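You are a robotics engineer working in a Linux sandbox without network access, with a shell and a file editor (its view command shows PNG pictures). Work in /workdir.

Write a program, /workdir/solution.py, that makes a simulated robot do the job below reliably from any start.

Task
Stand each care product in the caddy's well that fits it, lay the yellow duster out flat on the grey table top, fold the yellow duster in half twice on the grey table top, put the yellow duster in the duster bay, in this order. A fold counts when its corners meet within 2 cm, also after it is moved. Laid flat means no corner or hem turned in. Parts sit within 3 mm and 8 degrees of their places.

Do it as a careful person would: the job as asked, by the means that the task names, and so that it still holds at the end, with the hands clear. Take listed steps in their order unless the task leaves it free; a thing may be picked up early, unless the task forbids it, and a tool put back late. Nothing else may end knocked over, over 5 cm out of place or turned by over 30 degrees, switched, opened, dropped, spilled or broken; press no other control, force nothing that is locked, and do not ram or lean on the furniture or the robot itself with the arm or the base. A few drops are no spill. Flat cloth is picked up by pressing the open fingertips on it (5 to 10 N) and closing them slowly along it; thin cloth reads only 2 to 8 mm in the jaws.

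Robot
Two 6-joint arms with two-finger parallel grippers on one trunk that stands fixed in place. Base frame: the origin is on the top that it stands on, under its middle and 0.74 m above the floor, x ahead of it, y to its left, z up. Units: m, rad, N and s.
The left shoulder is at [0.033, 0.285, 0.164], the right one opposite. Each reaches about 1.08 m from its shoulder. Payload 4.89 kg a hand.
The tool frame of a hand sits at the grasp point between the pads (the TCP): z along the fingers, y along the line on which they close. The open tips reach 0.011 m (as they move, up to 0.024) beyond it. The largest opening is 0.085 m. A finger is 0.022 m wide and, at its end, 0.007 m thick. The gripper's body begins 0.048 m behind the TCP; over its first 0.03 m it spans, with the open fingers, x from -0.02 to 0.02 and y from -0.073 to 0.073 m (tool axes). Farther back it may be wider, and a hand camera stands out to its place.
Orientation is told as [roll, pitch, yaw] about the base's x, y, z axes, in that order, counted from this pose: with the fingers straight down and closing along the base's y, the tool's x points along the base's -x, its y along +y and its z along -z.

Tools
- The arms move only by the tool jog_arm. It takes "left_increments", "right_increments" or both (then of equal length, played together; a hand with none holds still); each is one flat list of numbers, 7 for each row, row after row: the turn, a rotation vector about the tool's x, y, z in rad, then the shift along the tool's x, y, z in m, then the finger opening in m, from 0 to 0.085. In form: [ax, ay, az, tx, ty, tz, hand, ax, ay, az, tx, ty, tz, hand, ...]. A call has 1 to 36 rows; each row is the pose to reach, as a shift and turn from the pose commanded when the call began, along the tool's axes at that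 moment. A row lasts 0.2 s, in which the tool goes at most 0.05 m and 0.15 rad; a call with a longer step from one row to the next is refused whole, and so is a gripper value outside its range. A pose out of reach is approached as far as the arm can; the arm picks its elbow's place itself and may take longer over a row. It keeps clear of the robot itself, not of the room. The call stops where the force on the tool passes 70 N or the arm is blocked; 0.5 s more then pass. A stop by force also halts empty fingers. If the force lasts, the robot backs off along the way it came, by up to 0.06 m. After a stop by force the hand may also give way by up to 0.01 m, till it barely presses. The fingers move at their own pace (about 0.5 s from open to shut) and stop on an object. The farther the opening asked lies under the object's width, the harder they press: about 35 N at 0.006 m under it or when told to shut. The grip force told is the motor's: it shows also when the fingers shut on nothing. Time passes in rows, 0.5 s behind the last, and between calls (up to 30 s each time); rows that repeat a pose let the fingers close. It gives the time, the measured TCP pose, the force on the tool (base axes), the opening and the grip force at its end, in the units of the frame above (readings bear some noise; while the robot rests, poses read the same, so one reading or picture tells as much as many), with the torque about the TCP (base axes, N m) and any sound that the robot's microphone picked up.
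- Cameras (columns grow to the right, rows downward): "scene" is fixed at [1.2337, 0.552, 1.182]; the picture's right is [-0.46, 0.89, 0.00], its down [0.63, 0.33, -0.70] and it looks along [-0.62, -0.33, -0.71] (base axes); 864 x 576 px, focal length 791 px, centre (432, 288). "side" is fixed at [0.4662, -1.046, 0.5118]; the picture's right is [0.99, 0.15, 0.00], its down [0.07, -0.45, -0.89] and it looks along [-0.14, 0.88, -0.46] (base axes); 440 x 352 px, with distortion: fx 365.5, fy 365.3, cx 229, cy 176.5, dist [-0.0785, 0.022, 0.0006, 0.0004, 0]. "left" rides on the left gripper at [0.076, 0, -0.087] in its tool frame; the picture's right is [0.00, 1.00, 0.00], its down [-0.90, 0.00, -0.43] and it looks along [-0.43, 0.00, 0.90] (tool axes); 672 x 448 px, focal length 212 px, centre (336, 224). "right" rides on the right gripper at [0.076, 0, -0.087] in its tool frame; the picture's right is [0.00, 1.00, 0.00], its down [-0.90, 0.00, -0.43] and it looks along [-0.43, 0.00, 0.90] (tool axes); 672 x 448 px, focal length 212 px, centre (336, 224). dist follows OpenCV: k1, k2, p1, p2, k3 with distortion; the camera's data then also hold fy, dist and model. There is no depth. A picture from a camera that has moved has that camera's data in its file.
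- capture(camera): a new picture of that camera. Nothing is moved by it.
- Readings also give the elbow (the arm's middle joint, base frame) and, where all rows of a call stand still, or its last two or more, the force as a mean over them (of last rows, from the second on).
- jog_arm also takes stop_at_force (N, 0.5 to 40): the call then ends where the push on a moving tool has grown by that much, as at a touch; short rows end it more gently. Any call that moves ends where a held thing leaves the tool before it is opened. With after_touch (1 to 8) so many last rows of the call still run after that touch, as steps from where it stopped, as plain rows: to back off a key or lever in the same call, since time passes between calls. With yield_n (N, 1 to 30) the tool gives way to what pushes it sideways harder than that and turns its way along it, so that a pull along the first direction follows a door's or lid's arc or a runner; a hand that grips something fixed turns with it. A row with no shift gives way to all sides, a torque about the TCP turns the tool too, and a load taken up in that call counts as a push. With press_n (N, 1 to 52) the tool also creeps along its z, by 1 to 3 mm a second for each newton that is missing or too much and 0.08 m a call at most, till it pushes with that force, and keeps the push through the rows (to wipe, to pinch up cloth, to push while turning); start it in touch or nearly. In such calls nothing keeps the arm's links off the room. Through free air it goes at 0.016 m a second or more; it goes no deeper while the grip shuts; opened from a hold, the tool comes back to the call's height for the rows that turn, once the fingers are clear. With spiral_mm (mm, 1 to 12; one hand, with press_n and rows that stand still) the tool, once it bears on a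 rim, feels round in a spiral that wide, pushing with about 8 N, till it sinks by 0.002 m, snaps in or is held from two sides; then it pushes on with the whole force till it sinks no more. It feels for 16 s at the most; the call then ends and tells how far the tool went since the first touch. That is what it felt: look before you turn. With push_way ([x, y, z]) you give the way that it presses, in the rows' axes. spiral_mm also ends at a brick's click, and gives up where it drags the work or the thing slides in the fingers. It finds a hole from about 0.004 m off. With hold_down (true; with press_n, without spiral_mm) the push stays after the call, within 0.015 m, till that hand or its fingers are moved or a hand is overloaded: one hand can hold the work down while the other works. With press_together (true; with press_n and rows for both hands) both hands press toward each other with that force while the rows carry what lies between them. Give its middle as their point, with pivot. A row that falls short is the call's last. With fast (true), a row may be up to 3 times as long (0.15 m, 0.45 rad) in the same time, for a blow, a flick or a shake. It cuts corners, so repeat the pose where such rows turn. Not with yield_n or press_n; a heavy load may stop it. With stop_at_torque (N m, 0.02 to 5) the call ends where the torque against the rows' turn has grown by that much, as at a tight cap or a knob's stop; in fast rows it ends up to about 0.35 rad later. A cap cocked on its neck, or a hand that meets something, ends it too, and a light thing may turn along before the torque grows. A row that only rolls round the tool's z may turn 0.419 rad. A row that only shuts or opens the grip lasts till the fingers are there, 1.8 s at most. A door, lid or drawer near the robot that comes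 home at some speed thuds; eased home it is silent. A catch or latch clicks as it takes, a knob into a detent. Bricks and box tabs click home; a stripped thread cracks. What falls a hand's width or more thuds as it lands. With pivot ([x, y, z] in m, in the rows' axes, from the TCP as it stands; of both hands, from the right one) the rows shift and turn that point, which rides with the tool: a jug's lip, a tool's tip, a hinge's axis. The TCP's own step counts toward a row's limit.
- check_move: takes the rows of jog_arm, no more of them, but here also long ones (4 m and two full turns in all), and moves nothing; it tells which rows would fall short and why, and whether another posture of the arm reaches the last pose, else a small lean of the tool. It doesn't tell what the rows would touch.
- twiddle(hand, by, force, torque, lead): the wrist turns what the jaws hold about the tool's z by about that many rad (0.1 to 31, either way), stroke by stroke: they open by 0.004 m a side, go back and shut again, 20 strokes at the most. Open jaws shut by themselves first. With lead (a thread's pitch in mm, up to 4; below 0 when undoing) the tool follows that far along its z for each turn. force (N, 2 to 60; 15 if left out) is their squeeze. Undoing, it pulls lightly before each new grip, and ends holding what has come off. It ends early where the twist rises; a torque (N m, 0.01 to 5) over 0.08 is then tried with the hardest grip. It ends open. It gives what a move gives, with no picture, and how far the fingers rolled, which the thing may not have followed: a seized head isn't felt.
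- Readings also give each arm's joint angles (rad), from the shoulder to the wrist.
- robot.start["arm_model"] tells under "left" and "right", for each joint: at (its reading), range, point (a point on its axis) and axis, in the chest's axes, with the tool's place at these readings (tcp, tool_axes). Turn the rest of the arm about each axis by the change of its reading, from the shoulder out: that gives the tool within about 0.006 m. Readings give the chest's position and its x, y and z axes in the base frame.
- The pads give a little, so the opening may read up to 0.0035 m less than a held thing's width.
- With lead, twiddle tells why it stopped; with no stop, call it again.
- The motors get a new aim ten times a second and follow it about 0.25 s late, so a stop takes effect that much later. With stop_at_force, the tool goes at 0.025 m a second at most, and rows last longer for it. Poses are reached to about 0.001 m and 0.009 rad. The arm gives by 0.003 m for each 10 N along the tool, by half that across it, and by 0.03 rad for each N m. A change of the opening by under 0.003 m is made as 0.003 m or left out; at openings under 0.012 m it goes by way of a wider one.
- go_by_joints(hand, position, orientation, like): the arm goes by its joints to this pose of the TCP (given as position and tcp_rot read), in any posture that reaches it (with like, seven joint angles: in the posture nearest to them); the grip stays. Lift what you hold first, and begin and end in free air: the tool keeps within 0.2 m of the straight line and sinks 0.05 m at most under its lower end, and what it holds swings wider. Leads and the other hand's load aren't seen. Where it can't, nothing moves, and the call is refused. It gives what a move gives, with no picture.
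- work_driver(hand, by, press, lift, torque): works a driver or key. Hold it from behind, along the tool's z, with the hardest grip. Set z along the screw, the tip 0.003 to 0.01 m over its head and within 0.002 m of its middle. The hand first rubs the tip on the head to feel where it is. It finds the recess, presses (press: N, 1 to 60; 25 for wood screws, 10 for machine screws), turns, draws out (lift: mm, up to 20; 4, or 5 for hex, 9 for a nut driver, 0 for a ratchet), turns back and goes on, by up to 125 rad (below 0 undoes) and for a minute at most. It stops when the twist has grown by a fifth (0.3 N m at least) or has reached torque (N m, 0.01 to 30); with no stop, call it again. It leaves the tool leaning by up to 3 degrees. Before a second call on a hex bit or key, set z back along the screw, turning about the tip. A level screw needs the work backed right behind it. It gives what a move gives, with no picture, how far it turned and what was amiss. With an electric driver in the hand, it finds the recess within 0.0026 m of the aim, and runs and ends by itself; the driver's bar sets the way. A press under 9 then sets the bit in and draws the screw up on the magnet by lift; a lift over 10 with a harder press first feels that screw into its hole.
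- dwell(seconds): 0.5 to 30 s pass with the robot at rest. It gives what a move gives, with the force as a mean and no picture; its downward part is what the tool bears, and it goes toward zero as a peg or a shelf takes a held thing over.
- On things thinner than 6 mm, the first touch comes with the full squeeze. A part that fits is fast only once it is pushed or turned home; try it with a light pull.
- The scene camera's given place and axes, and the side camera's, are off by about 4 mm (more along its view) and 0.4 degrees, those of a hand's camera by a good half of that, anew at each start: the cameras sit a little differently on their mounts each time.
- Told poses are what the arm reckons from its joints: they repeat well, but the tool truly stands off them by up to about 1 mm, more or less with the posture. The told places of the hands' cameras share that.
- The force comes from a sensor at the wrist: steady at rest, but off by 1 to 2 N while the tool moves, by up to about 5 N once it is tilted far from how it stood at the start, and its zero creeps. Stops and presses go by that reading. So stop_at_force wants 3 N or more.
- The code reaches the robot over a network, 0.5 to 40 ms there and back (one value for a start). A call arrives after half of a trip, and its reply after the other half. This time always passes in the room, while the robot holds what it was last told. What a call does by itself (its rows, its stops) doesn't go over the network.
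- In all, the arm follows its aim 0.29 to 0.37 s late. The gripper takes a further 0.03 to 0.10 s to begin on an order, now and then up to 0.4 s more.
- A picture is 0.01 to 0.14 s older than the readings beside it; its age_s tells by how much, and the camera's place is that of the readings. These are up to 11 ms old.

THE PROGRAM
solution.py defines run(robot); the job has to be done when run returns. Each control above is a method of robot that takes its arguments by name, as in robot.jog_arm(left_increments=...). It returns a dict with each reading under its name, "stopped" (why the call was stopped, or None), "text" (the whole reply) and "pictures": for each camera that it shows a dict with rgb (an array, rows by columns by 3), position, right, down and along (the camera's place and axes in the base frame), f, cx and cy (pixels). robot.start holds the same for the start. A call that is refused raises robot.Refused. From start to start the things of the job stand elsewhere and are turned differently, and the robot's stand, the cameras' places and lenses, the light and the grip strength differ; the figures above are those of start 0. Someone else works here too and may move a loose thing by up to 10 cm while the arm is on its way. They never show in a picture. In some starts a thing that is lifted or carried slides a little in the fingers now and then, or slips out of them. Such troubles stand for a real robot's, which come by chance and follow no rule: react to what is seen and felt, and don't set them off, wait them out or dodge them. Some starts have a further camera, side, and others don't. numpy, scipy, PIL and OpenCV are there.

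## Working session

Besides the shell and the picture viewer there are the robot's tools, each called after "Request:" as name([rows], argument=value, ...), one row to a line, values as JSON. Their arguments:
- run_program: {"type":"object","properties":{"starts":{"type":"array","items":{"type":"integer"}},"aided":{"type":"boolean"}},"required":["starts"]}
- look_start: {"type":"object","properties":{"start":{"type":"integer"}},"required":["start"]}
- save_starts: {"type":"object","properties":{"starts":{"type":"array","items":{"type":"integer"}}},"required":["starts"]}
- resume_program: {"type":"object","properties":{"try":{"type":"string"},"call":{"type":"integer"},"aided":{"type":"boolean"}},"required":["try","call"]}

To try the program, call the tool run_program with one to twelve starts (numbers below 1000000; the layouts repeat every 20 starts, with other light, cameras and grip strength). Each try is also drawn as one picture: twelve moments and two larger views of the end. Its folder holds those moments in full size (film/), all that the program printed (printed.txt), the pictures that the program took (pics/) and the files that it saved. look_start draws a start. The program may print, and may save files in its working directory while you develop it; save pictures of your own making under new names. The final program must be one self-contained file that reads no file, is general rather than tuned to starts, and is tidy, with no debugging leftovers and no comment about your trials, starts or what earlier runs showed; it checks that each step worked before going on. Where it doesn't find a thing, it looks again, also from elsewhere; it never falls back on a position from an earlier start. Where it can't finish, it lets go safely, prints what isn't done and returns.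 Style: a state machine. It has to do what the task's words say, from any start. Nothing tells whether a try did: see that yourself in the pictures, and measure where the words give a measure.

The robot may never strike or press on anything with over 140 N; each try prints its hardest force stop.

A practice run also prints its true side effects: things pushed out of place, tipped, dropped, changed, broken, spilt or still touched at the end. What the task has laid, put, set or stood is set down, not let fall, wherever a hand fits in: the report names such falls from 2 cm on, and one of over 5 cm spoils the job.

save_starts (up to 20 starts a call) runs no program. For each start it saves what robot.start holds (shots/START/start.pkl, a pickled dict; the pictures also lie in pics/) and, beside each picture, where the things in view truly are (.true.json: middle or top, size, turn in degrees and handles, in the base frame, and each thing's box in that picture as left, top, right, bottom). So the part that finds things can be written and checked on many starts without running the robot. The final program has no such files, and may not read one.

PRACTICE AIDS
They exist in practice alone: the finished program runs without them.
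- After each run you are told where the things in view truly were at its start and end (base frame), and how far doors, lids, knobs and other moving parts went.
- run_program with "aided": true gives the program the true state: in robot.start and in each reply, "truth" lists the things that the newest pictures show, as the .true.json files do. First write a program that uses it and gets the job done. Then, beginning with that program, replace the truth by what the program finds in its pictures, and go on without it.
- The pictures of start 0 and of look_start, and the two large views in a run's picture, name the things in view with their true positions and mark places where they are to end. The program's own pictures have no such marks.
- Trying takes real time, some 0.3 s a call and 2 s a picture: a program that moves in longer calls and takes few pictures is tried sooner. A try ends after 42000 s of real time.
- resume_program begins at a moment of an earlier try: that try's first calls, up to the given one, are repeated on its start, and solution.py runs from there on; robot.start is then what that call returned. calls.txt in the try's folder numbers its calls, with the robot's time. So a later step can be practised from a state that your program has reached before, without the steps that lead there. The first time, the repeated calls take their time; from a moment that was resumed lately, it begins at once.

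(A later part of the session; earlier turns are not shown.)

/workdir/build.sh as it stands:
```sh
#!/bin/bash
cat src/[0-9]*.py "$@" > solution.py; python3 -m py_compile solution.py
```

```bash
cd /workdir && cat src/55_pinch* src/60_scene*
```

```text
# ---------------------------------------------------------------- planning how to carry cloth

PINCH_FORCE, HOVER, TIP = 7.0, 0.07, tip_length(0.0)
SWEEP, FLAP, INSET = 0.05, 0.012, 0.017
SKIM, LANDED, HEM_LANDED = 0.11, 0.004, 0.016
WIDEST_HOLD, LIFTED, ARCHED = 0.315, 6, 9
SMOOTH_FORCE, CLOTH_MARGIN, LINK_MARGIN = 5.0, 0.026, 0.02
EDGE_GAP, LET_GO = 0.005, 0.018
END_INSET, ARCH, LAST_BOW = 0.022, 0.125, 0.45
SLIDE_SPAN, TRAIL = 0.08, 0.1

# By the number of folds that the duster has.
OVERHANG, END_LANDED, END_CREEP = (0.021, 0.021, 0.03), (0.009, 0.012), (-0.001, 0.001)
SLIDE_SPOTS = ([(0.04, 0.105), (0.04, -0.105)], [(0.04, 0.0), (SIDE - 0.035, 0.0)], [(0.045, 0.0)])


@dataclass
class Pinch:
    """Two fingers sweep cloth up along the line `inward` and meet at `place`.

    At a hem the inner finger stands still, elsewhere both move. The hand leans to the left
    of that line by `lean`. The way lists the fingertips' stations as (x, y, z, turn, bow):
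    the turn counts from the pinch, and the bow tilts the hand away from the cloth.
    """
    place: np.ndarray
    inward: np.ndarray
    opening: float = SWEEP
    at_hem: bool = True
    lean: float = 0.0
    force: float = PINCH_FORCE
    way: np.ndarray = None

    @classmethod
    def of_hem(cls, point, inward, opening=SWEEP):
        return cls(point + (opening + FLAP) * inward, inward, opening)

    @property
    def outward(self):
        """The direction away from the cloth at the end of the way."""
        return -turned(self.inward, self.way[-1, 3])

    def posed(self, stations, yaw, tips=TIP):
        side = np.sign(math.sin(yaw - bearing(self.inward)))
        bows, leans = np.broadcast_arrays(stations[:, 4], self.lean)
        angles = Rotation.from_euler("XY", side * np.column_stack([-bows, leans])).as_euler("ZYX")
        poses = np.column_stack([stations[:, :3], angles])
        poses[:, 3] += yaw + stations[:, 3]
        poses[:, 2] += 0.011 * np.abs(np.sin(leans) * np.cos(bows)) + 0.007 * np.abs(np.sin(bows))
        poses[:, :3] -= tips * tool_axes(poses)[..., 2]
        return poses

    def approach(self):
        """The stations above the cloth, on it and closed."""
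        first = self.place - self.at_hem * self.inward * self.opening / 2
        return [[*first, HOVER, 0, 0], [*first, 0, 0, 0], [*self.place, 0, 0, 0]]

    def poses(self, arm, flipped):
        """The hand's poses for the approach and along the way."""
        yaw = bearing(self.inward) + (math.pi if flipped else -math.pi) / 2
        poses = self.posed(np.vstack([self.approach(), self.way]), yaw)
        poses[:, 3] += arm.unwound(poses[0])[3] - poses[0, 3]
        return poses

    def checked(self, poses):
        """The poses at which the arm must have room, and its opening there."""
        stroked = moved(poses[-1], 0.035 * self.at_hem * self.outward)
        return np.linspace(poses, [*poses[1:], stroked], 3, axis=1)[:, 1:], self.opening

    def sweep(self, poses):
        """The rows and openings that close the fingers with both tips down."""
        steps = max(8, round(self.opening / 0.008))
        openings = np.interp(np.arange(-1, steps + 2), (0, steps), (self.opening, 0.0))
        stations = np.array([[*self.place - self.at_hem * self.inward * opening / 2, 0.003, 0, 0] for opening in openings])
        return self.posed(stations, poses[1, 3], np.array([[tip_length(opening)] for opening in openings])), openings


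class EdgeGrip(Pinch):
    """A bowed hand takes cloth by its faces where it stands out over the table's edge.

    TRACK tells the lower fingertip's way as (row, opening, how far out from `place`, height). It goes in
    under the end, which may droop, and lifts it before the upper finger shuts on it.
    """
    BOW = 0.85
    TRACK = np.array([(0, 0.062, 0.02, -0.033), (3, 0.062, 0.0, -0.033), (11, 0.032, 0.0, -0.014),
                      (14, 0.021, 0.003, -0.007), (19, 0.0, 0.0, 0.001), (22, 0.0, 0.0, 0.001)])

    @classmethod
    def at(cls, place, inward, lean):
        return cls(place, inward, cls.TRACK[0, 1], lean=lean)

    def middles(self, rows):
        """The openings at these rows, and the points between the fingertips."""
        openings, outward, heights = (np.interp(rows, self.TRACK[:, 0], column) for column in self.TRACK.T[1:])
        inward = openings / 2 * math.cos(self.BOW) - outward - 0.011 * abs(math.sin(self.lean)) * math.sin(self.BOW)
        heights += openings / 2 * math.sin(self.BOW)
        return openings, at_height(self.place + np.outer(inward, self.inward), heights)

    def approach(self):
        first, last = self.middles(self.TRACK[[0, -1], 0])[1]
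        return [[*point, 0, self.BOW] for point in (first + at_height(-0.02 * self.inward, 0.06), first, last)]

    def checked(self, poses):
        return np.delete(poses, 1, 0), LET_GO

    def sweep(self, poses):
        """The fingers answer sooner than the arm, so they are told a row later."""
        openings, middles = self.middles(np.arange(self.TRACK[-1, 0] + 1))
        shifts = middles - middles[-1] + np.outer([TIP - tip_length(o) for o in openings], tool_axes(poses[2])[:, 2])
        return [moved(poses[2], shift) for shift in shifts], np.r_[openings[0], openings[:-1]]


class FoldGrip(EdgeGrip):
    """A fold is taken with the hand nearly level, since slanting jaws would roll it and shift its layers."""
    BOW = 1.3
    TRACK = np.array([(0, 0.07, 0.03, -0.035), (3, 0.07, 0.0, -0.035), (12, 0.028, 0.0, -0.005),
                      (19, 0.0, 0.0, -0.002), (22, 0.0, 0.0, -0.002)])


def turned(v, angle):
    return v * math.cos(angle) + across(v) * math.sin(angle)


def middle_of(pinches):
    return np.mean([pinch.place for pinch in pinches], 0)


def with_way(pinches, stations, stretch=0.0):
    """The pinches, led as a pair whose middle passes these stations; the stretch is told for each or for all."""
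    led = []
    for pinch in pinches:
        offset = pinch.place - middle_of(pinches)
        way = [[*(turned(offset + unit(offset) * more / 2, turn) + (x, y)), z, turn, bow]
               for (x, y, z, turn, bow), more in zip(stations, np.broadcast_to(stretch, len(stations)))]
        led.append(replace(pinch, way=np.array(way)))
    return led


def laying_way(pinches, turn, heading, end, length, run):
    """Stations that lift cloth of this length clear, let its lower hem skim the table, and lay it out."""
    middle, start, top = middle_of(pinches), end - run * heading, length + 0.04
    return [[*middle, min(0.09, length - 0.03), 0, 0],
            [*(middle + start) / 2, max(0.5 * top + 0.09, min(top, 0.2)), turn / 2, 0],
            [*start, top, turn, 0],
            [*start + 0.01 * heading, length + 0.015, turn, 0],
            [*start + SKIM * heading, length - 0.025, turn, 0],
            [*end, HEM_LANDED, turn, 0]]


def inset(corners):
    return corners + END_INSET * np.outer((1, -1), unit(corners[1] - corners[0]))


def landings(holds, corners, lengths):
    """Where fingertips that took cloth of these lengths at `holds` come down, to lay its end on the far corners."""
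    back = holds - inset(corners)
    return inset(corners) + np.outer(lengths - norm(back), unit(back.sum(0)))


def trailing_way(start, outward, heading, end, height, floor):
    """Stations that draw cloth along a curve, so low that most of it lies on what it passes over and trails behind."""
    first, last = start - TRAIL * outward, end - TRAIL * heading
    guides = np.array([first, first + 0.02 * outward, last - 0.75 * norm(last - first) * heading, last])
    share = np.linspace(0, 1, 201)[:, None] ** 2
    tail = sum(math.comb(3, k) * share ** k * (1 - share) ** (3 - k) * guide for k, guide in enumerate(guides))
    headings = unit(np.vstack([outward, tail[2:] - tail[:-2], heading]))
    lead = tail + TRAIL * headings
    gone = np.concatenate([[0], np.cumsum(norm(np.diff(lead, axis=0)))])
    turns = np.unwrap(bearing(headings))
    heights = np.minimum.reduce([0.02 + 0.5 * gone, floor + LANDED + 0.8 * (gone[-1] - gone), np.full(len(gone), height)])
    bows = np.interp(gone, (0, 0.15), (FoldGrip.BOW, 0.0))
    chosen = np.searchsorted(gone, np.linspace(0, gone[-1], 16)).clip(max=len(gone) - 1)
    return np.column_stack([lead, heights, turns - turns[0], bows])[chosen]


def ways_to_pinch(hands, hand, pinch, things):
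    """The (cost, gap, arm's balls, pinch, poses) that carry out a pinch with a hand; it leans only where it must."""
    arm, found = hands.arm[hand], []
    for extra, flipped in itertools.product((0.0,) if pinch.lean else (0.0, -0.35, 0.35), (False, True)):
        if extra and any(way[3].lean == pinch.lean for way in found):
            break
        leaning = replace(pinch, lean=pinch.lean + extra)
        poses = leaning.poses(arm, flipped)
        body = arm.body(*leaning.checked(poses))
        gap = min(own_gap(body, hands.table_front).min() - CLOTH_MARGIN,
                  room_gap(joined(body["fingers"], body["palm"]), things).min(),
                  room_gap(joined(body["wrist"], body["forearm"]), things).min() - LINK_MARGIN)
        if gap > 0 and hands.reachable(hand, poses).all():
            cost = 0.2 * np.abs(poses[:, 3]).mean() + norm(poses[:, :2] - arm.foot[:2]).mean() + 3 * abs(extra)
            found.append((cost, gap, whole(body), leaning, poses))
    return found


def plan_pinches(hands, pinches, things):
    """The (cost, {hand: (pinch, poses)}) that carries out these pinches best, or None."""
    plans = []
    for chosen in itertools.permutations(HANDS, len(pinches)):
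        sides = np.diff([pinch.way[-1, 1] for pinch in pinches]) * (1 if chosen[0] == "right" else -1)
        if (sides < -0.1).any():
            continue
        for ways in itertools.product(*(ways_to_pinch(hands, *pair, things) for pair in zip(chosen, pinches))):
            costs, gaps, balls, led, poses = zip(*ways)
            idle = OTHER[chosen[0]]
            other = balls[1] if len(ways) > 1 else whole(hands.body(idle, hands.parked[idle]))
            gap = min(*gaps, ball_gap(balls[0], other).min() - ARMS_MARGIN)
            if gap > 0:
                plans.append((sum(costs) + 100 * max(0.006 - gap, 0), dict(zip(chosen, zip(led, poses)))))
    return min(plans, key=lambda plan: plan[0], default=None)


def best_plan(hands, options, things):
    """The best plan for one of these (cost, pinches), or None."""
    best_cost, best = np.inf, None
    for cost, pinches in sorted(options, key=lambda option: option[0]):
        if cost + 0.45 * len(pinches) + 0.5 > best_cost:
            break
        plan = plan_pinches(hands, pinches, things)
        if plan and cost + plan[0] < best_cost:
            best_cost, best = cost + plan[0], plan[1]
    return best


class Workspace:
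    """The free part of the table beside the caddy, and the ways to lay the duster there."""

    def __init__(self, table, caddy):
        self.caddy, self.front = caddy, table[1, 0]
        self.left = min(caddy.to_base((x, -BLOCK_HALF[1], 0))[1] for x in (-0.06, 0.27))
        self.middle = np.array([self.front - 0.225, min(0.0, self.left - 0.22)])
        self.bay = caddy.to_base((*BAY_MIDDLE, 0))[:2]

    def hangs(self, pinch):
        """Ways to lift the duster by one point and lay it out lengthwise."""
        heading = np.array([0.0, -1.0])
        turn = np.clip(wrap(bearing(heading) - bearing(-pinch.inward)), -1.6, 1.6)
        for x, y, share in itertools.product((0.0, 0.04), (0.0, 0.05), (1.0, 0.5, 0.0)):
            end = np.array([max(self.middle[0] + 0.02, 0.38) + x, max(self.left - 0.61 - y, -0.46)])
            way = laying_way([pinch], share * turn, heading, end, 0.40, 0.50)
            yield 5 * (x + y) + 1 - share, with_way([pinch], way)

    def spreads(self, pinches, bodies, width, slack):
        """Ways to lift the duster by two points and lay it out; it lies towards one of `bodies` from them.

        If it may be slack between them, the hands are free to part once it hangs.
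        """
        length, shifts, runs = SIDE - SWEEP - FLAP, (0, -0.04, 0.03, -0.09, -0.14), (0.36, 0.33, 0.29)
        parting = max(WIDEST_HOLD - norm(pinches[1].place - pinches[0].place), 0.0) * slack
        middle = np.minimum(self.middle, (1.0, self.left - 0.06 - width / 2))
        for y, run, sign, body in itertools.product(shifts, runs, (-1, 1), bodies):
            heading = np.array([sign, 0.0])
            turn = wrap(bearing(heading) - bearing(-body))
            if abs(turn) < 2.1:
                way = laying_way(pinches, turn, heading, middle + (0, y) + (length - SIDE / 2) * heading, length, run)
                stretch = np.repeat([0.003, max(parting, 0.003)], 3)
                yield 8 * abs(y) + 15 * (0.36 - run) + 0.5 * abs(turn), with_way(pinches, way, stretch)

    def smoothings(self, points, outward, pull, apart):
        """Ways to press shut fingers on two points of a hem and draw them outward, and each aside by its `apart`."""
        along = unit(points[1] - points[0])
        for share, inward in itertools.product((1.0, 0.6), (-outward, along)):
            ends = points + share * (pull * outward + np.outer(apart * (-1, 1), along))
            if ends[:, 0].max() < self.front - 0.01:
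                yield 5 * (1 - share) + abs(inward @ along), [
                    Pinch(point, inward, 0.0, False, force=SMOOTH_FORCE, way=np.array([[*end, 0, 0, 0]]))
                    for point, end in zip(points, ends)]

    def slides(self, ends, inward, folds):
        """The way to press open fingertips on the duster and slide it until this side stands out over the edge."""
        spots = np.array(SLIDE_SPOTS[folds])
        pinches = [Pinch(ends.mean(0) + depth * inward + aside * across(inward), across(inward), SLIDE_SPAN, False)
                   for depth, aside in spots]
        y = min((0.0, -0.015, 0.02)[folds], self.left - (0.2, 0.15, 0.15)[folds])
        start, end = middle_of(pinches), np.array([self.front + OVERHANG[folds] - spots[:, 0].mean(), y])
        turn = wrap(-bearing(-inward))
        turned_at = end - (0.025 * abs(turn), 0)
        way = [[*start + share ** 2 * (turned_at - start), 0, share * turn, 0] for share in np.arange(1, 7) / 6]
        return abs(turn), with_way(pinches, way + [[*end, 0, turn, 0]])

    def nudge(self, middle):
        """The way to press open fingertips on a duster that lies partly on the bay's wall, and slide it in."""
        shift = self.bay - middle
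        pinch = Pinch(middle + 0.02 * unit(shift), across(unit(shift)), SLIDE_SPAN, False)
        return 0.0, with_way([pinch], [[*pinch.place + shift + 0.005 * unit(shift), 0, 0, 0]])

    def at_edge(self, points, inward):
        """Where lines from these points into the cloth come to the table's edge."""
        return points + np.multiply.outer((self.front + EDGE_GAP - points[..., 0]) / inward[0], inward)

    def fold_overs(self, ends, others, lengths, folds):
        """Ways to take the end that stands out over the edge by both corners, and lay it on the other end."""
        inward = unit((others - ends).sum(0))
        holds = self.at_edge(inset(ends), inward)
        goals = landings(holds, others, lengths + END_CREEP[folds])
        start, end = holds.mean(0), goals.mean(0)
        turn = wrap(bearing(goals[1] - goals[0]) - bearing(holds[1] - holds[0]))
        shares = np.array([0.04, 0.12, 0.25, 0.37, 0.5, 0.63, 0.75, 0.88, 1.0])
        way = np.column_stack([start + np.outer(shares, end - start), END_LANDED[folds] + ARCH * np.sin(math.pi * shares),
                               turn * shares, np.interp(shares, (0.04, 0.5, 0.88), (EdgeGrip.BOW, 0.0, -LAST_BOW))])
        for bow, apart, both in itertools.product((0.0, 0.15, 0.3, LAST_BOW), (0.1, 0.22, 0.34), np.arange(-2, 3) * 0.12):
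            grips = [EdgeGrip.at(hold, inward, side * apart + both) for hold, side in zip(holds, (1, -1))]
            stations = np.maximum(way, [-np.inf] * 4 + [-bow])
            yield 6 * apart + 5 * abs(both) + 8 * (LAST_BOW - bow), with_way(grips, stations)

    def stows(self, point, inward):
        """Ways to take the duster by the middle of the fold that stands out, and draw it into the bay."""
        hold, heading = self.at_edge(point, inward), self.caddy.axes[:2, 1]
        end = self.bay + (SIDE / 4 + 0.008 - norm(point - hold)) * heading
        way = trailing_way(hold, -inward, turned(heading, 0.09), end, WALL_TOP + 0.025, BAY_FLOOR + 0.003)
        for bow, lean, side in itertools.product((0.45, 0.3, 0.15, 0.0), (0.65, 0.5, 0.8, 0.35), (-1, 1)):
            stations = np.maximum(way, [-np.inf] * 4 + [bow])
            yield 10 * (0.45 - bow) + 5 * abs(lean - 0.6), with_way([FoldGrip.at(hold, inward, side * lean)], stations)


# ---------------------------------------------------------------- what is known of the table

SURE, DOUBTFUL, GONE = 0.32, 0.22, 0.12
CALM = 0.25


class Scene:
    """Takes the pictures and keeps track of table, caddy and products."""

    def __init__(self, hands):
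        self.hands = hands
        self.mounts = {hand: np.zeros(6) for hand in HANDS}
        self.recent = deque(maxlen=8)
        self.table = self.caddy = None
        self.loose, self.last_seen = {}, {}
        self.seated, self.given_up, self.mistaken = [], [], []

    def products(self, without=None):
        seats = [self.caddy.seat(kind) for kind in self.seated]
        return [product for product in seats + list(self.loose.values()) if product.kind != without]

    def things(self, without=None):
        return [self.caddy] + self.products(without) if self.caddy else []

    @property
    def missing(self):
        return [kind for kind in KINDS if kind not in (*self.loose, *self.seated, *self.given_up)]

    def note(self, product):
        kind = product.kind
        self.forget(kind)
        self.last_seen[kind] = product.middle
        if product.upright and norm(product.origin - self.caddy.seat(kind).origin) < 0.0045:
            self.seated.append(kind)
        else:
            self.loose[kind] = product

    def forget(self, kind):
        self.loose.pop(kind, None)
        self.seated = [other for other in self.seated if other != kind]

    def see(self, hand):
        """A picture from a hand's camera, once the arm has come to rest."""
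        hands = self.hands
        time.sleep(CALM)
        shot = hands.call("capture", camera=hand)["pictures"][hand]
        arms = [hands.arm[arm].body(hands.pose(arm), np.clip(hands.width(arm), 0, OPEN)) for arm in HANDS]
        self.recent.append(Picture(shot, joined(*map(whole, arms)), self.mounts[hand]))
        return self.recent[-1]

    def look_at(self, target, distance, choice=0):
        """Look down on a point with whichever hand can; choice picks another side to look from."""
        hands, things = self.hands, self.things()
        for hand in sorted(HANDS, key=lambda hand: abs(target[1] - 0.08 - hands.arm[hand].foot[1])):
            poses = view_poses(hands, hand, target, distance, things)
            if choice:
                poses = poses[np.abs(poses[:, 4]) > 0.1]
            if len(poses):
                hands.arrange({hand: poses[3 * choice % len(poses)]}, things)
                return self.see(hand)
        raise Trouble("no pose to look from")

    def measure_front(self):
        """Find the table's front edge exactly in the last picture, as the place where its grey ends."""
        picture, xs = self.recent[-1], self.table[1, 0] + np.arange(-0.015, 0.015, 0.0005)
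        pixels = picture.project(spread_out(xs, np.arange(-0.25, 0.15, 0.004)).reshape(-1, len(xs), 3))
        colours = sampled(picture.colour, pixels)[picture.sees(pixels).all(1)]
        if len(colours) > 20:
            tints = np.median(colours[..., ::2] / colours[..., 1:2], 0)
            off = norm(tints - tints[:10].mean(0))
            self.table[1, 0] = self.hands.table_front = xs[np.argmax(off > 0.35 * np.median(off[-16:]))]

    def calibrate(self, hand):
        """Look at the caddy from several sides, which tells how the hand's camera is mounted."""
        hands, things = self.hands, self.things()
        poses = view_poses(hands, hand, self.caddy.to_base(BLOCK_TOP * UP), 0.19, things)
        pictures = []
        while len(poses) and len(pictures) < 3:
            pose, poses = poses[0], poses[np.abs(wrap(poses[:, 3] - poses[0, 3])) > 1.2]
            poses = poses[np.argsort(np.abs(poses[:, 4]) + 0.2 * np.abs(poses[:, 3] - pose[3]))]
            try:
                hands.arrange({hand: pose}, things, lowest=0.09)
            except Trouble:
                continue
            pictures.append(self.see(hand))
        if len(pictures) > 1:
            caddy, mount, met = calibrate(pictures, self.caddy)
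            if met > 0.65:
                self.caddy, self.mounts[hand] = caddy, mount

    def refit_caddy(self, picture, held=()):
        """Fit the caddy to a picture, and search for it if it has been moved; tells whether it showed."""
        caddy, met = fit_caddy([picture], self.caddy, self.products() + list(held))
        if met < 0.55:
            caddy, met = find_caddy([picture], held)
            caddy, met = fit_caddy([picture], caddy, [*map(caddy.seat, self.seated), *held])
        if met >= 0.55:
            self.caddy = caddy
        return met >= 0.55

    def places(self, pictures):
        """Points of the table and the caddy that a product could rest on, as far as they are in view."""
        places = spread_out(*(np.arange(low + 0.01, high, 0.005) for low, high in self.table.T))
        places = places[np.any([picture.sees(picture.project(places)) & (norm(places - picture.place) < 0.6)
                                for picture in pictures], 0)]
        on_block = self.caddy.distance(at_height(places, 0.02)) < 0
        places[:, 2] = np.where(on_block, BLOCK_TOP, np.where(self.caddy.footprint(places) < 0, BAY_FLOOR, 0))
        return places

    def find(self, pictures, tilt=0.0, rise=0.0, slack=0.0):
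        """Look in these pictures for the missing products, resting with this tilt."""
        if not self.missing:
            return
        places, found = self.places(pictures) + rise * UP, []
        wells = np.array([self.caddy.seat(kind).origin for kind in KINDS])
        for kind in self.missing:
            for score, product in sightings(pictures, kind, np.vstack([places, wells]), tilt, self.products(), slack):
                mistakes = sum(old.kind == kind and norm(old.middle - product.middle) < 0.02 for old in self.mistaken)
                found.append((score - 0.06 * mistakes, product))
        for score, product in sorted(found, key=lambda pair: -pair[0]):
            vacant = all(other.distance(product.middle) > 0.004 for other in self.products())
            if score > SURE + 0.04 * slack and vacant and product.kind in self.missing:
                self.note(product)

    def review(self, picture):
        """Check the products that a picture shows plainly, and forget those that are no longer there."""
        for product in self.products():
            others = self.products(product.kind)
            if product.upright and in_plain_view(picture, product, others):
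                score, fitted = rated([picture], product, others)
                if score < (GONE if product.kind in self.seated else DOUBTFUL):
                    self.forget(product.kind)
                elif product.kind in self.loose and norm(fitted.origin - product.origin) > 0.005:
                    self.note(fitted)

    def bare(self, spot, radius):
        """Whether the newest picture of a spot on the table shows no cloth there."""
        points = spot + at_height(radius * np.array([0.5, 1.0])[:, None, None] * direction(np.arange(12) * math.pi / 6), 0.0)
        for picture in reversed(self.recent):
            pixels = picture.project(points)
            if picture.sees(pixels).all():
                return (yellowness(sampled(picture.colour, pixels)) < 0.25).all()
        return False

    def free_spots(self, product, lying=False):
        """Places on the table to put a product for a while, the handiest first."""
        radius = product.kind.height / 2 if lying else product.kind.radius
        spots = spread_out(np.arange(0.24, self.table[1, 0] - 0.08, 0.04), np.arange(-0.42, 0.2, 0.04))
        room = room_gap((spots[:, None] + 0.02 * UP, np.array([radius])), self.things(product.kind))
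        costs = (norm(spots[:, :2] - (0.36, -0.12)) + 0.5 * norm(spots[:, :2] - product.middle[:2])
                 + 5 * np.maximum(0.08 - room, 0))
        if product.upright and product.origin[2] < 0.003:
            costs[norm(spots - product.origin) < 0.06] = np.inf
        order = [i for i in np.argsort(costs) if room[i] > 0.03 and np.isfinite(costs[i])]
        bare = (spots[i] for i in order if self.bare(spots[i], radius + 0.015))
        return [Product(product.kind, spot) for spot in itertools.islice(bare, 8)]
```

```bash
cd /workdir && cat src/80_duster* src/90_job*
```

```text
# ---------------------------------------------------------------- the steps for the duster

CLOTH_IN_JAWS = 0.0011
WIDE_SWEEP, STROKE_FORCE, TOP_LAYER_FORCE = 0.06, 6.0, 5.0
VIEW_DISTANCES = (0.48, 0.40, 0.32)


def corner_likeness(corner):
    return min(corner.lengths.min(), 0.06) + 0.2 * min(corner.lengths.max(), 0.12) - 0.15 * abs(corner.angle - math.pi / 2)


def hem_flaws(outline, a, b, heading):
    """How little the line from one corner to another looks like a whole hem with the cloth on its left.

    Corners that trailed behind when the cloth was laid towards `heading` are the likeliest true ones.
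    """
    span, aside = norm(b.place - a.place), (outline.points - a.place) @ across(unit(b.place - a.place))
    if not 0.18 < span < 0.40 or aside.max() < -aside.min():
        return np.inf
    ahead = outline.points @ heading
    less, more = sorted((ahead.max() - corner.place @ heading) / max(np.ptp(ahead), 0.01) for corner in (a, b))
    return (max(span - SIDE - 0.01, 0) / 0.005 + max(SIDE - span, 0) / 0.1 - aside.min() / 0.07
            + 0.85 * sum(abs(corner.angle - math.pi / 2) for corner in (a, b)) - 2 * more - 0.65 * less)


class DusterSteps:
    """The states that lay the duster flat, fold it and stow it."""

    def __init__(self, hands, scene):
        self.hands, self.scene, self.map = hands, scene, TableMap()
        self.outline = self.expected = self.plan = None
        self.heading, self.crease = np.zeros(2), np.zeros(2)
        self.folds, self.stowed = None, False
        self.moves, self.lengths = [], np.zeros(2)

    @property
    def space(self):
        return Workspace(self.scene.table, self.scene.caddy)

    @property
    def pinch(self):
        """The first pinch of the plan in hand."""
        return next(iter(self.plan.values()))[0]

    def find(self):
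        """Look down on the duster until all of it is in view."""
        scene = self.scene
        places = [self.space.middle if self.expected is None else self.expected]
        places += [np.array(point) for point in ((0.36, -0.2), (0.36, 0.15), (0.40, 0.42), (0.36, -0.45))]
        distance, best = VIEW_DISTANCES[self.folds or 0], None
        for _ in range(6):
            place = places.pop(0)
            picture = scene.look_at(at_height(np.maximum(place, (0.3, -0.45)), 0.0), distance)
            outline, distance = self.map.outline(picture, scene.caddy), VIEW_DISTANCES[0]
            if outline and outline.cut < 0.01 and norm(outline.middle - place) < 0.1:
                return outline
            if outline and best is None:
                places.insert(0, outline.middle)
            elif outline or not places:
                return outline or best
            best = outline or best
        return best

    def inspect(self):
        """See how the duster lies, and choose what to do with it next."""
        self.hands.choose_parking(self.scene.things())
        outline = self.outline = self.find()
        if outline is None:
            raise Trouble("the duster was not found")
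        self.expected = outline.middle
        if self.folds is None:
            if not self.lies_flat(outline):
                return self.next_to_unfold(outline)
            self.scene.measure_front()
            self.begin_stage(0)
        elif len(self.moves) > 4 or not self.folded_well(outline):
            print("The duster does not lie true, so it is opened again.")
            self.begin_stage(None)
            return State.HANG
        self.stowed = self.folds == 2 and self.in_bay(outline.points)
        if self.stowed:
            return State.FINISH
        if self.folds == 2 and self.in_bay(outline.middle):
            return State.NUDGE
        if not self.stands_out():
            return State.SLIDE
        return State.STOW if self.folds == 2 else State.FOLD

    def begin_stage(self, folds):
        """Go on with the duster crumpled (None), flat (0) or folded so many times."""
        self.folds, self.moves, self.lengths = folds, [], np.zeros(2)

    def lies_flat(self, outline):
        return (self.moves[-1:] == [State.SMOOTH] and outline.sides.min() > SIDE - 0.001 and outline.dent < 0.01
                and outline.area > 1.015 * SIDE ** 2 and self.scene.caddy.footprint(outline.points).min() > 0.005)

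    def folded_well(self, outline):
        """Whether the outline is that of the whole, a half or a quarter whose corners meet."""
        off = np.sort(outline.sides) - SIDE / 2 * np.array([[2, 2, 2, 2], [1, 1, 2, 2], [1, 1, 1, 1]][self.folds])
        return -0.025 < off.min() and off.max() < 0.018 and outline.dent < 0.016

    def sides_to_take(self):
        """The sides by which the duster may be taken next, as their ends and the direction into the cloth."""
        ways = [self.crease] if self.folds == 2 else across(np.outer((1, -1), self.crease))
        sides = [self.tips_towards(way)[:2] for way in ([AHEAD] if self.lengths.any() or not self.folds else ways)]
        return [(ends, across(unit(ends[1] - ends[0]))) for ends in sides]

    def tips_towards(self, way):
        """The corners from the side that faces this way on; an end that droops is told as if it lay flat."""
        tips = self.outline.tips_towards(way)
        along = tips[:2] - tips[:1:-1]
        tips[:2] += unit(along) * np.maximum(self.lengths - norm(along), 0)[:, None]
        return tips

    def measure_ends(self, way):
        """The corners from the side that faces this way on; keeps the cloth's lengths behind that side."""
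        tips = self.tips_towards(way)
        self.lengths = norm(tips[:2] - tips[:1:-1])
        return tips

    def stands_out(self):
        """Whether a side to be taken lies far enough over the table's edge for a finger to get under it."""
        wanted = self.scene.table[1, 0] + OVERHANG[self.folds]
        return any(np.abs(ends[:, 0] - wanted).max() < 0.014 and abs(ends[:, 0].mean() - wanted) < 0.008
                   for ends, _ in self.sides_to_take())

    def in_bay(self, points):
        local = (points - self.space.bay) @ self.scene.caddy.axes[:2, :2]
        return bool((np.abs(local) < np.add(BAY_HALF, 0.001)).all())

    def next_to_unfold(self, outline):
        """Hang the duster by a corner, open it by both ends, then spread and smooth it until that leads no further."""
        share = outline.area / SIDE ** 2
        since = list(itertools.takewhile(lambda state: state is not State.HANG, reversed(self.moves)))
        if self.moves and not since and np.ptp(outline.points @ self.heading) > 0.3:
            return State.OPEN_OUT
        if share > 0.86 and self.heading.any() and State.SPREAD in since[:2]:
            return State.SMOOTH
        patience = 0 if share < 0.3 else 2 if share < 0.6 else 4 if share < 0.85 else 8
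        flaws = min((flaws for flaws, _, _ in self.hems()), default=np.inf)
        fit = flaws < (2.0 if self.heading.any() and since else 0.5)
        return State.SPREAD if fit and since.count(State.SPREAD) < patience else State.HANG

    def hems(self):
        """The pairs of corners that may be the ends of a hem, as (flaws, first, second), the likeliest first."""
        pairs = [(hem_flaws(self.outline, a, b, self.heading), a, b)
                 for a, b in itertools.permutations(self.outline.corners, 2)]
        return sorted((pair for pair in pairs if np.isfinite(pair[0])), key=lambda pair: pair[0])

    def hang(self):
        """Lift the duster by one corner and lay it out lengthwise, which brings out the opposite corner."""
        corners = sorted(self.outline.corners, key=lambda corner: -corner_likeness(corner))
        pinches = [Pinch.of_hem(corner.place, corner.inward, WIDE_SWEEP) for corner in corners]
        pinches += [Pinch.of_hem(point, self.outline.inward(point), WIDE_SWEEP) for point in self.outline.points[::60]]
        if self.outline.area < 0.3 * SIDE ** 2:
            pinches = [replace(pinch, force=TOP_LAYER_FORCE) for pinch in pinches]
        tries = self.moves.count(State.HANG)
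        skipped = int(tries > 2 and tries % 2 == 1)
        return self.unfold(State.HANG, [(cost + 3 * rank, ways) for rank, pinch in enumerate(pinches[skipped:])
                                        for cost, ways in self.space.hangs(pinch)])

    def open_out(self):
        """Lift the drawn-out duster by both its ends and lay it out sideways, which brings out a third corner."""
        outline = self.outline
        first = outline.points[np.argmax(outline.points @ self.heading)]
        second = outline.points[np.argmax(norm(outline.points - first))]
        axis, options = unit(second - first), []
        for twists in itertools.product((0.0, -0.45, 0.45), (0.0, -0.45, 0.45)):
            pinches = [Pinch.of_hem(point, turned(unit(outline.inward(point) + way * axis), twist), WIDE_SWEEP)
                       for point, way, twist in zip((first, second), (1, -1), twists)]
            ways = self.space.spreads(pinches, (across(axis), -across(axis)), math.sqrt(2) * SIDE, slack=True)
            options += [(cost + 4 * np.abs(twists).sum(), led) for cost, led in ways]
        return self.unfold(State.OPEN_OUT, options)

    def corner_pinch(self, corner, along, body):
        """Pinch square to the hem beside a corner, or straight into the corner if there is no cloth for that."""
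        line = corner.place + INSET * along + np.arange(-0.01, 0.04, 0.001)[:, None] * body
        pinch = Pinch.of_hem(line[np.argmax(self.outline.distance(line) < 0)], body)
        if corner.angle < 1.2 or self.outline.distance(np.linspace(line[-1], pinch.place, 3)).max() > -0.008:
            return Pinch.of_hem(corner.place, self.outline.inward(corner.place))
        return pinch

    def spread(self):
        """Lift the duster by both ends of a hem and lay it out."""
        options, rumpled = [], self.outline.area < 0.9 * SIDE ** 2
        for flaws, a, b in self.hems()[:4]:
            along = unit(b.place - a.place)
            body = across(along)
            pinches = [self.corner_pinch(a, along, body), self.corner_pinch(b, -along, body)]
            slack = rumpled or norm(b.place - a.place) < SIDE - 0.01
            ways = self.space.spreads(pinches, [body], SIDE + 0.06 * rumpled, slack)
            options += [(cost + 3 * flaws, led) for cost, led in ways]
        return self.unfold(State.SPREAD, options)

    def unfold(self, move, options):
        self.moves.append(move)
        self.take(options, LIFTED)
        self.lay(LIFTED, self.draw_taut())
        self.heading = unit(self.pinch.way[-1, :2] - self.pinch.way[-2, :2])
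        self.expected = self.release_hem() - 0.11 * self.heading
        return State.INSPECT

    def smooth(self):
        """Press on both ends of a hem and draw it outward: first the hem that was held, then the opposite one."""
        outline, wanted = self.outline, self.heading * (-1 if self.moves[-1] is State.SMOOTH else 1)
        self.moves.append(State.SMOOTH)
        ends, body = outline.side_towards(wanted)
        inner = ends + 0.01 * np.outer((1, -1), unit(ends[1] - ends[0]))
        lines = inner[:, None] + np.arange(-0.02, 0.1, 0.001)[:, None] * body
        points = np.array([line[np.argmax(outline.distance(line) < -0.003)] + 0.001 * body for line in lines])
        lacking = SIDE + 0.007 - np.ptp(outline.frame @ body) + ((points - ends) @ body).max()
        apart = np.clip(outline.distance(ends) * 1.5, 0.008, 0.03)
        self.approach(list(self.space.smoothings(points, -body, np.clip(1.5 * lacking + 0.02, 0.03, 0.07), apart)))
        self.hands.go({hand: moved(poses[1], 0.003 * UP) for hand, (_, poses) in self.plan.items()})
        shares = np.clip(np.arange(-2, 7) / 6, 0, 1)[:, None]
        self.press({hand: self.hands.aim[hand] + shares * (poses[3] - poses[2])
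                    for hand, (_, poses) in self.plan.items()})
        self.expected = self.withdraw() + SIDE / 2 * body
        return State.INSPECT

    def slide(self):
        """Press on the duster and slide it until the side to be taken next stands out over the table's edge."""
        self.push([self.space.slides(*side, self.folds) for side in self.sides_to_take()], 0.0)
        turn = self.pinch.way[-1, 3]
        self.measure_ends(turned(AHEAD, -turn))
        self.crease = turned(self.crease, turn)
        self.moves.append(State.SLIDE)
        self.expected = self.withdraw() - (0.12, 0.0, 0.04)[self.folds] * AHEAD
        return State.INSPECT

    def nudge(self):
        """Slide the duster off the bay's wall to the middle of the bay."""
        self.moves.append(State.NUDGE)
        self.push([self.space.nudge(self.outline.middle)], BAY_FLOOR)
        self.withdraw()
        self.expected = self.space.bay
        return State.INSPECT

    def push(self, options, floor):
        """Press open fingertips on the duster for the best of these options, and take it along their way."""
        hands, height = self.hands, floor + 0.004 + 0.002 * self.folds + tip_length(SLIDE_SPAN) - TIP
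        self.approach(options)
        hands.go({hand: moved(poses[1], height * UP) for hand, (_, poses) in self.plan.items()}, 0.02)
        paths = {hand: hands.aim[hand] + poses[[2, 2, 2, *range(2, len(poses))]] - poses[2]
                 for hand, (_, poses) in self.plan.items()}
        self.press(hands.rows_through(paths, 0.01))

    def fold(self):
        """Take the side that stands out over the table's edge and lay it on the opposite side."""
        tips = self.measure_ends(AHEAD)
        self.take(list(self.space.fold_overs(tips[:2], tips[:1:-1], self.lengths, self.folds)), ARCHED)
        self.lay(ARCHED, self.aim_fold(tips))
        self.crease = self.pinch.outward
        self.expected = self.release_end() + 0.1 * self.crease
        self.begin_stage(self.folds + 1)
        return State.INSPECT

    def aim_fold(self, tips):
        """Look where the far corners lie now; gives each hand's shift that lays the held corners on them."""
        corners = tips[:1:-1].copy()
        for side, hand in enumerate(self.plan):
            outline = self.map.outline(self.scene.see(hand), self.scene.caddy, learn=False)
            corners[side] = outline.tip(tips, 3 - side) if outline else corners[side]
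        holds, planned = np.swapaxes([(pinch.place, pinch.way[-1, :2]) for pinch, _ in self.plan.values()], 0, 1)
        shifts = landings(holds, corners, self.lengths + END_CREEP[self.folds]) - planned
        line = unit(planned[1] - planned[0])
        weights = 0.5 + 0.5 * self.folds * (line @ self.crease) * np.array([1, -1])
        shifts += np.outer(weights @ shifts @ line - shifts @ line, line)
        return dict(zip(self.plan, np.clip(shifts, (-0.012, -0.02), (0.035, 0.02))))

    def stow(self):
        """Draw the duster into the bay by the middle of its second fold."""
        (ends, inward), = self.sides_to_take()
        self.take(list(self.space.stows(ends.mean(0), inward)), LIFTED)
        self.lengths = np.zeros(2)
        self.lay(LIFTED, {})
        self.crease = self.scene.caddy.axes[:2, 1]
        self.expected = self.release_fold() - 0.03 * self.crease
        return State.INSPECT

    def approach(self, options):
        """Bring the hands over the duster for the best of these options, and see that it still lies there."""
        hands, things = self.hands, self.scene.things()
        plan = best_plan(hands, options, things)
        if not plan:
            raise Trouble("the duster cannot be reached")
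        hands.arrange({hand: poses[0] for hand, (_, poses) in plan.items()}, things,
                      {hand: pinch.opening for hand, (pinch, _) in plan.items()})
        hand, (pinch, _) = next(iter(plan.items()))
        if self.changed(self.scene.see(hand), pinch.place) > (0.4 if State.RECOVER_DUSTER in self.moves[-2:] else 0.2):
            raise Trouble("the duster has been moved")
        self.plan = plan

    def take(self, options, lifted):
        """Pinch up the duster for the best of these options, and lift it along the first part of the way."""
        self.approach(options)
        self.sweep()
        self.check_hold("the duster was not pinched")
        self.hands.go({hand: poses[3:lifted] for hand, (_, poses) in self.plan.items()}, 0.04)
        self.check_hold("the duster has slipped")

    def draw_taut(self):
        """Part the hands as far as planned or until the cloth is taut; gives each hand's shift from the plan."""
        hands, plan = self.hands, self.plan
        if len(plan) == 2:
            now, then = (plan["left"][1][index, :3] - plan["right"][1][index, :3] for index in (LIFTED - 1, LIFTED))
            half = np.array([1, -1])[:, None] * (then - now) / 2
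            goals = {hand: moved(hands.aim[hand], shift) for hand, shift in zip(HANDS, half)}
            if norm(then - now) > 0.002 and hands.move(goals, 0.003, stop_at_force=4):
                return {hand: (hands.aim[hand] - goals[hand])[:3] - 0.003 * unit(shift)
                        for hand, shift in zip(HANDS, half)}
        return {}

    def lay(self, lifted, shifts):
        """Take the duster along the rest of the way, with each hand shifted as told."""
        self.hands.go({hand: moved(poses[lifted:], shifts.get(hand, (0, 0)))
                       for hand, (_, poses) in self.plan.items()}, 0.028)
        self.check_hold("the duster has slipped")

    def check_hold(self, complaint):
        if not all(map(self.holds, self.plan)):
            raise Trouble(complaint)

    def changed(self, picture, place):
        """The share of the table around a place where the cloth no longer lies as its outline says."""
        points = place + spread_out(*2 * [np.arange(-0.09, 0.091, 0.01)])[:, :2]
        yellow, seen = self.map.yellow(picture, self.scene.caddy, points)
        outside = self.outline.distance(points)
        clear = seen & (np.abs(outside) > 0.008 + 0.006 * (self.folds or 0)) & (points[:, 0] < self.scene.table[1, 0] - 0.005)
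        return (yellow != (outside < 0))[clear].sum() / max(clear.sum(), 1)

    def holds(self, hand):
        return self.hands.width(hand) > CLOTH_IN_JAWS

    def press(self, rows, openings=None, force=None):
        """Play rows with the fingertips pressing down, if both hands can push that way, else along the fingers."""
        ways = np.array([-UP @ tool_axes(poses[0]) for poses in rows.values()])
        options = {"push_way": ways[0].tolist()} if ways[0, 2] < 0.999 and np.ptp(ways, axis=0).max() < 0.05 else {}
        stopped = self.hands.play(rows, openings, press_n=force or self.pinch.force, **options)
        if stopped:
            raise Trouble(stopped)

    def sweep(self):
        """Close the fingers slowly: on the table with their tips pressing down, beyond its edge freely."""
        rows, openings = {}, {}
        for hand, (pinch, poses) in self.plan.items():
            rows[hand], openings[hand] = pinch.sweep(poses)
        self.hands.go({hand: rows[hand][0] for hand in rows}, 0.03)
        for hand in rows:
            self.hands.follow(hand, 0.003)
        if not isinstance(self.pinch, EdgeGrip):
            self.press(rows, openings)
        elif stopped := self.hands.play(rows, openings):
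            raise Trouble(stopped)

    def release_hem(self):
        """Tuck the held hem's flap forward, and stroke the gathered cloth out flat as the fingers open."""
        hands, outward = self.hands, {hand: pinch.outward for hand, (pinch, _) in self.plan.items()}
        hands.go({hand: moved(hands.aim[hand], (*-0.016 * outward[hand], -0.013)) for hand in outward}, 0.01)
        shares, common = np.array([0, 0, 0.25, 0.5, 0.75, 1]), np.mean(list(outward.values()), 0)
        self.press({hand: [moved(hands.aim[hand], share * (0.016 * way + 0.006 * common)) for share in shares]
                    for hand, way in outward.items()}, force=STROKE_FORCE)
        rows, openings = {}, {}
        for hand, way in outward.items():
            openings[hand] = np.clip(np.arange(-1, 11) / 8, 0, 1) * (self.plan[hand][0].opening + 0.002)
            rows[hand] = [moved(hands.aim[hand], (*opening / 2 * way, tip_length(opening) - TIP))
                          for opening in openings[hand]]
        self.press(rows, openings, STROKE_FORCE)
        return self.withdraw()

    def release_fold(self):
        hands = self.hands
        openings = (0.01, 0.015, 0.02, 0.02)
        hands.play({hand: [hands.aim[hand]] * len(openings) for hand in self.plan}, dict.fromkeys(self.plan, openings))
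        return self.withdraw()

    def release_end(self):
        """Open, and move on so that the rear fingers tip the cloth's end over."""
        hands, shifts = self.hands, np.outer((0, 0, 0, 0.01, 0.02, 0.03), -self.crease)
        hands.play({hand: [moved(hands.aim[hand], shift) for shift in shifts] for hand in self.plan},
                   dict.fromkeys(self.plan, LET_GO))
        return self.withdraw()

    def withdraw(self):
        """Draw the open hands back along their fingers; gives the point between them."""
        hands, aims = self.hands, {hand: self.hands.aim[hand] for hand in self.plan}
        self.plan = None
        goals = {hand: backed(aim, 0.08) for hand, aim in aims.items()}
        if hands.move(goals, 0.03):
            hands.go(goals, 0.03)
        return np.mean(list(aims.values()), 0)[:2]

    def recover(self):
        """After trouble: set down cloth that is still held, let go and rise."""
        hands = self.hands
        if self.plan:
            held = [hand for hand in self.plan if self.holds(hand) and hands.aim[hand][2] > TIP + 0.02]
            if held:
                clear = min(self.scene.caddy.footprint(hands.aim[hand]) for hand in held) > 0.06
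                hands.move({hand: moved(hands.aim[hand], z=TIP + 0.01 + (0.0 if clear else WALL_TOP)) for hand in held})
            hands.grip({hand: pinch.opening for hand, (pinch, _) in self.plan.items()})
            self.heading = np.zeros(2)
        self.plan = None
        self.moves.append(State.RECOVER_DUSTER)
        hands.rise(0.14)
        return State.INSPECT


# ---------------------------------------------------------------- the job


class State(Enum):
    SURVEY = auto()
    SEARCH = auto()
    CHOOSE = auto()
    PICK = auto()
    CARRY = auto()
    INSERT = auto()
    SET_DOWN = auto()
    CHECK_WELLS = auto()
    RECOVER_PRODUCT = auto()
    INSPECT = auto()
    HANG = auto()
    OPEN_OUT = auto()
    SPREAD = auto()
    SMOOTH = auto()
    SLIDE = auto()
    FOLD = auto()
    STOW = auto()
    NUDGE = auto()
    RECOVER_DUSTER = auto()
    FINISH = auto()


class Job:
    """Runs the states; each one checks its own step and names the next."""

    VISITS = {State.SURVEY: 3, State.INSPECT: 70, State.RECOVER_PRODUCT: 25, State.RECOVER_DUSTER: 20}

    def __init__(self, robot):
        self.hands = Hands(robot)
        self.scene = Scene(self.hands)
        products = self.products = ProductSteps(self.hands, self.scene)
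        duster = self.duster = DusterSteps(self.hands, self.scene)
        self.product_steps = {
            State.SURVEY: products.survey, State.SEARCH: products.search, State.CHOOSE: products.choose,
            State.PICK: products.pick, State.CARRY: products.carry, State.INSERT: products.insert,
            State.SET_DOWN: products.set_down, State.CHECK_WELLS: products.check_wells,
            State.RECOVER_PRODUCT: products.recover}
        self.duster_steps = {
            State.INSPECT: duster.inspect, State.HANG: duster.hang, State.OPEN_OUT: duster.open_out,
            State.SPREAD: duster.spread, State.SMOOTH: duster.smooth, State.SLIDE: duster.slide,
            State.FOLD: duster.fold, State.STOW: duster.stow, State.NUDGE: duster.nudge,
            State.RECOVER_DUSTER: duster.recover}

    def step(self, state):
        try:
            return {**self.product_steps, **self.duster_steps}[state]()
        except Trouble as trouble:
            print(f"{state.name.lower()}: {trouble}")
            return State.RECOVER_PRODUCT if state in self.product_steps else State.RECOVER_DUSTER

    def run(self):
        state, visits = State.SURVEY, Counter()
        while state is not State.FINISH and visits[state] < self.VISITS.get(state, 80):
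            visits[state] += 1
            state = self.step(state)
        self.finish()

    def finish(self):
        """Leave the hands empty and clear, and say what is not done."""
        hands, scene = self.hands, self.scene
        try:
            if self.products.grip:
                self.products.release_crooked(self.products.transfer.hand)
                hands.load = dict.fromkeys(HANDS)
            self.duster.recover()
            hands.arrange({}, scene.things())
        except Trouble as trouble:
            print(f"finish: {trouble}")
        undone = [f"the {kind.name} is not in its well" for kind in KINDS if kind not in scene.seated]
        if not self.duster.stowed:
            undone.append("the duster is not " + ("in its bay" if self.duster.folds == 2 else "folded and in its bay"))
        print("Not done: " + "; ".join(undone) if undone else "Done.")


def run(robot):
    Job(robot).run()
```

```bash
cd /workdir && ./build.sh && python3 lint.py solution.py; cat exp/t_ways.py; cat exp/mock2.py
```

```text
unused local out in wire
unused local up in wire
unused local y in caddy_wire
unused local radii in room_gap
unused local leg in rows_through
unused local count in arrange
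unused local thing in misses
unused local k in genexpr
unused local part in likeness
unused local steps in __init__
unused local contour in distance
unused local reach in tip
unused local offset in with_way
unused local start in slides
unused local turned_at in slides
unused local hands in insert
unused local hand in insert
unused local attempt in insert
unused local flaws in spread
unused local shares in smooth
unused local height in push
unused local shares in release_hem
unused local common in release_hem
unused local way in release_hem
unused local shifts in release_end
unused local clear in recover
unused globals []
unused methods []
long lines [837, 1244, 1377, 1473, 1600, 1602, 1754, 1778, 1911, 2093, 2413]
import glob,pickle,json,numpy as np,time,math,sys
exec(compile(''.join(open(f).read() for f in sorted(glob.glob('/workdir/src/[0-9]*.py'))),'src','exec'),globals())
class R: pass
def rect(m,size): return Outline((np.abs(MAP-m)<np.array(size)/2).all(-1),np.zeros(MAP_SHAPE,bool))
class Got(Exception): pass
def approach(s,options):
    t=time.process_time(); p=best_plan(s.hands,options,s.scene.things()); raise Got(p,time.process_time()-t)
DusterSteps.approach=approach
def show(f):
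    try: f()
    except Got as g:
        p,t=g.args
        if not p: return 'NONE(%.0fs)'%t,None
        q=[x for x,_ in p.values()]; w=np.mean([x.way[-1] for x in q],0)
        return '%s[%s|%.2f,%.2f t%.1f b%.1f]%s'%(''.join(h[0] for h in p),','.join('%.2g'%x.lean for x in q),w[0],w[1],w[3],w[4],'(%.0fs)'%t if t>2 else ''),p
for k in map(int,sys.argv[1:]) if sys.argv[1:] else range(20):
    r=R(); r.start=pickle.load(open(f'/workdir/shots/{k}/start.pkl','rb')); H=Hands(r)
    T={t['name']:t for f in glob.glob(f'/workdir/shots/{k}/**/*.true.json',recursive=True) for t in json.load(open(f))['things']}
    top=np.array(T['grey table top']['top'][:2]) if 'grey table top' in T else np.array(T['oak caddy']['centre'][:2])-(.135,.33)
    sc=Scene(H); sc.table=np.array([top-TABLE_SIZE/2,top+TABLE_SIZE/2]); sc.caddy=Caddy(at_height(top+(0.03,0.33),0.),0.); sc.seated=list(KINDS); H.choose_parking(sc.things())
    d=DusterSteps(H,sc); m=d.space.middle; out=[]; x,y=np.eye(2)
    for h in (x,-x) if len(sys.argv)==2 else ():
        d.outline=rect(m,(.326,.326)); d.heading=h; d.moves=[]; out.append('S'+show(d.spread)[0])
        d.moves=[State.SPREAD]; out.append('M'+show(d.smooth)[0])
    F=sc.table[1,0]; d.folds=0; d.lengths=np.zeros(2); d.outline=rect(m,(.326,.326)); t,p=show(d.slide); out.append('SL'+t); Y=lambda p:np.mean([q.way[-1,1] for q,_ in p.values()])
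    if p: y0=Y(p); d.outline=rect((F+.02-.163,y0),(.326,.326)); t,p=show(d.fold); out.append('F1'+t)
    if p: d.folds=1; d.lengths=np.zeros(2); d.crease=x; d.outline=rect((F+.02-.326+.082,y0),(.165,.326)); t,p=show(d.slide); out.append('SL'+t)
    if p: y0=Y(p); d.outline=rect((F+.02-.163,y0),(.326,.165)); t,p=show(d.fold); out.append('F2'+t)
    if p: d.folds=2; d.lengths=np.zeros(2); d.outline=rect((F+.02-.326+.085,y0),(.17,.165)); t,p=show(d.slide); out.append('SL'+t)
    if p: d.outline=rect((F+.031-.085,Y(p)),(.17,.165)); t,p=show(d.stow); out.append('ST'+t)
    for off in ((0,-.025),(.025,0),(-.025,0),(0,.025)): d.outline=rect(d.space.bay+off,(.17,.165)); out.append('N'+show(d.nudge)[0][:5])
    print(k,m.round(2),' '.join(out),flush=True)
exec(open('/workdir/exp/mock.py').read().split("for c in cs:")[0])
rb.pic=cs[-1]; TRUTH.update(cs[-1]['truth']); DusterSteps.changed=lambda *a:0; Scene.measure_front=lambda s:0; du.moves=[State.SMOOTH]; sc.table[1,0]=.6
if 'true_gap' in globals(): true_gap=lambda f:0
for m,size in (((.38,0),(.326,.326)),((.457,0),(.326,.326)),((.38,0),(.165,.326)),((.457,-.01),(.326,.165)),((.38,0),(.17,.165)),((.532,.02),(.17,.165)),(sc.caddy.to_base((*BAY_MIDDLE,0))[:2],(.165,.165))):
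    DusterSteps.find=lambda s:rect(m,size); st=JOB.step(State.INSPECT); print(st,st is not State.FINISH and JOB.step(st),du.folds,du.crease,du.expected)
```

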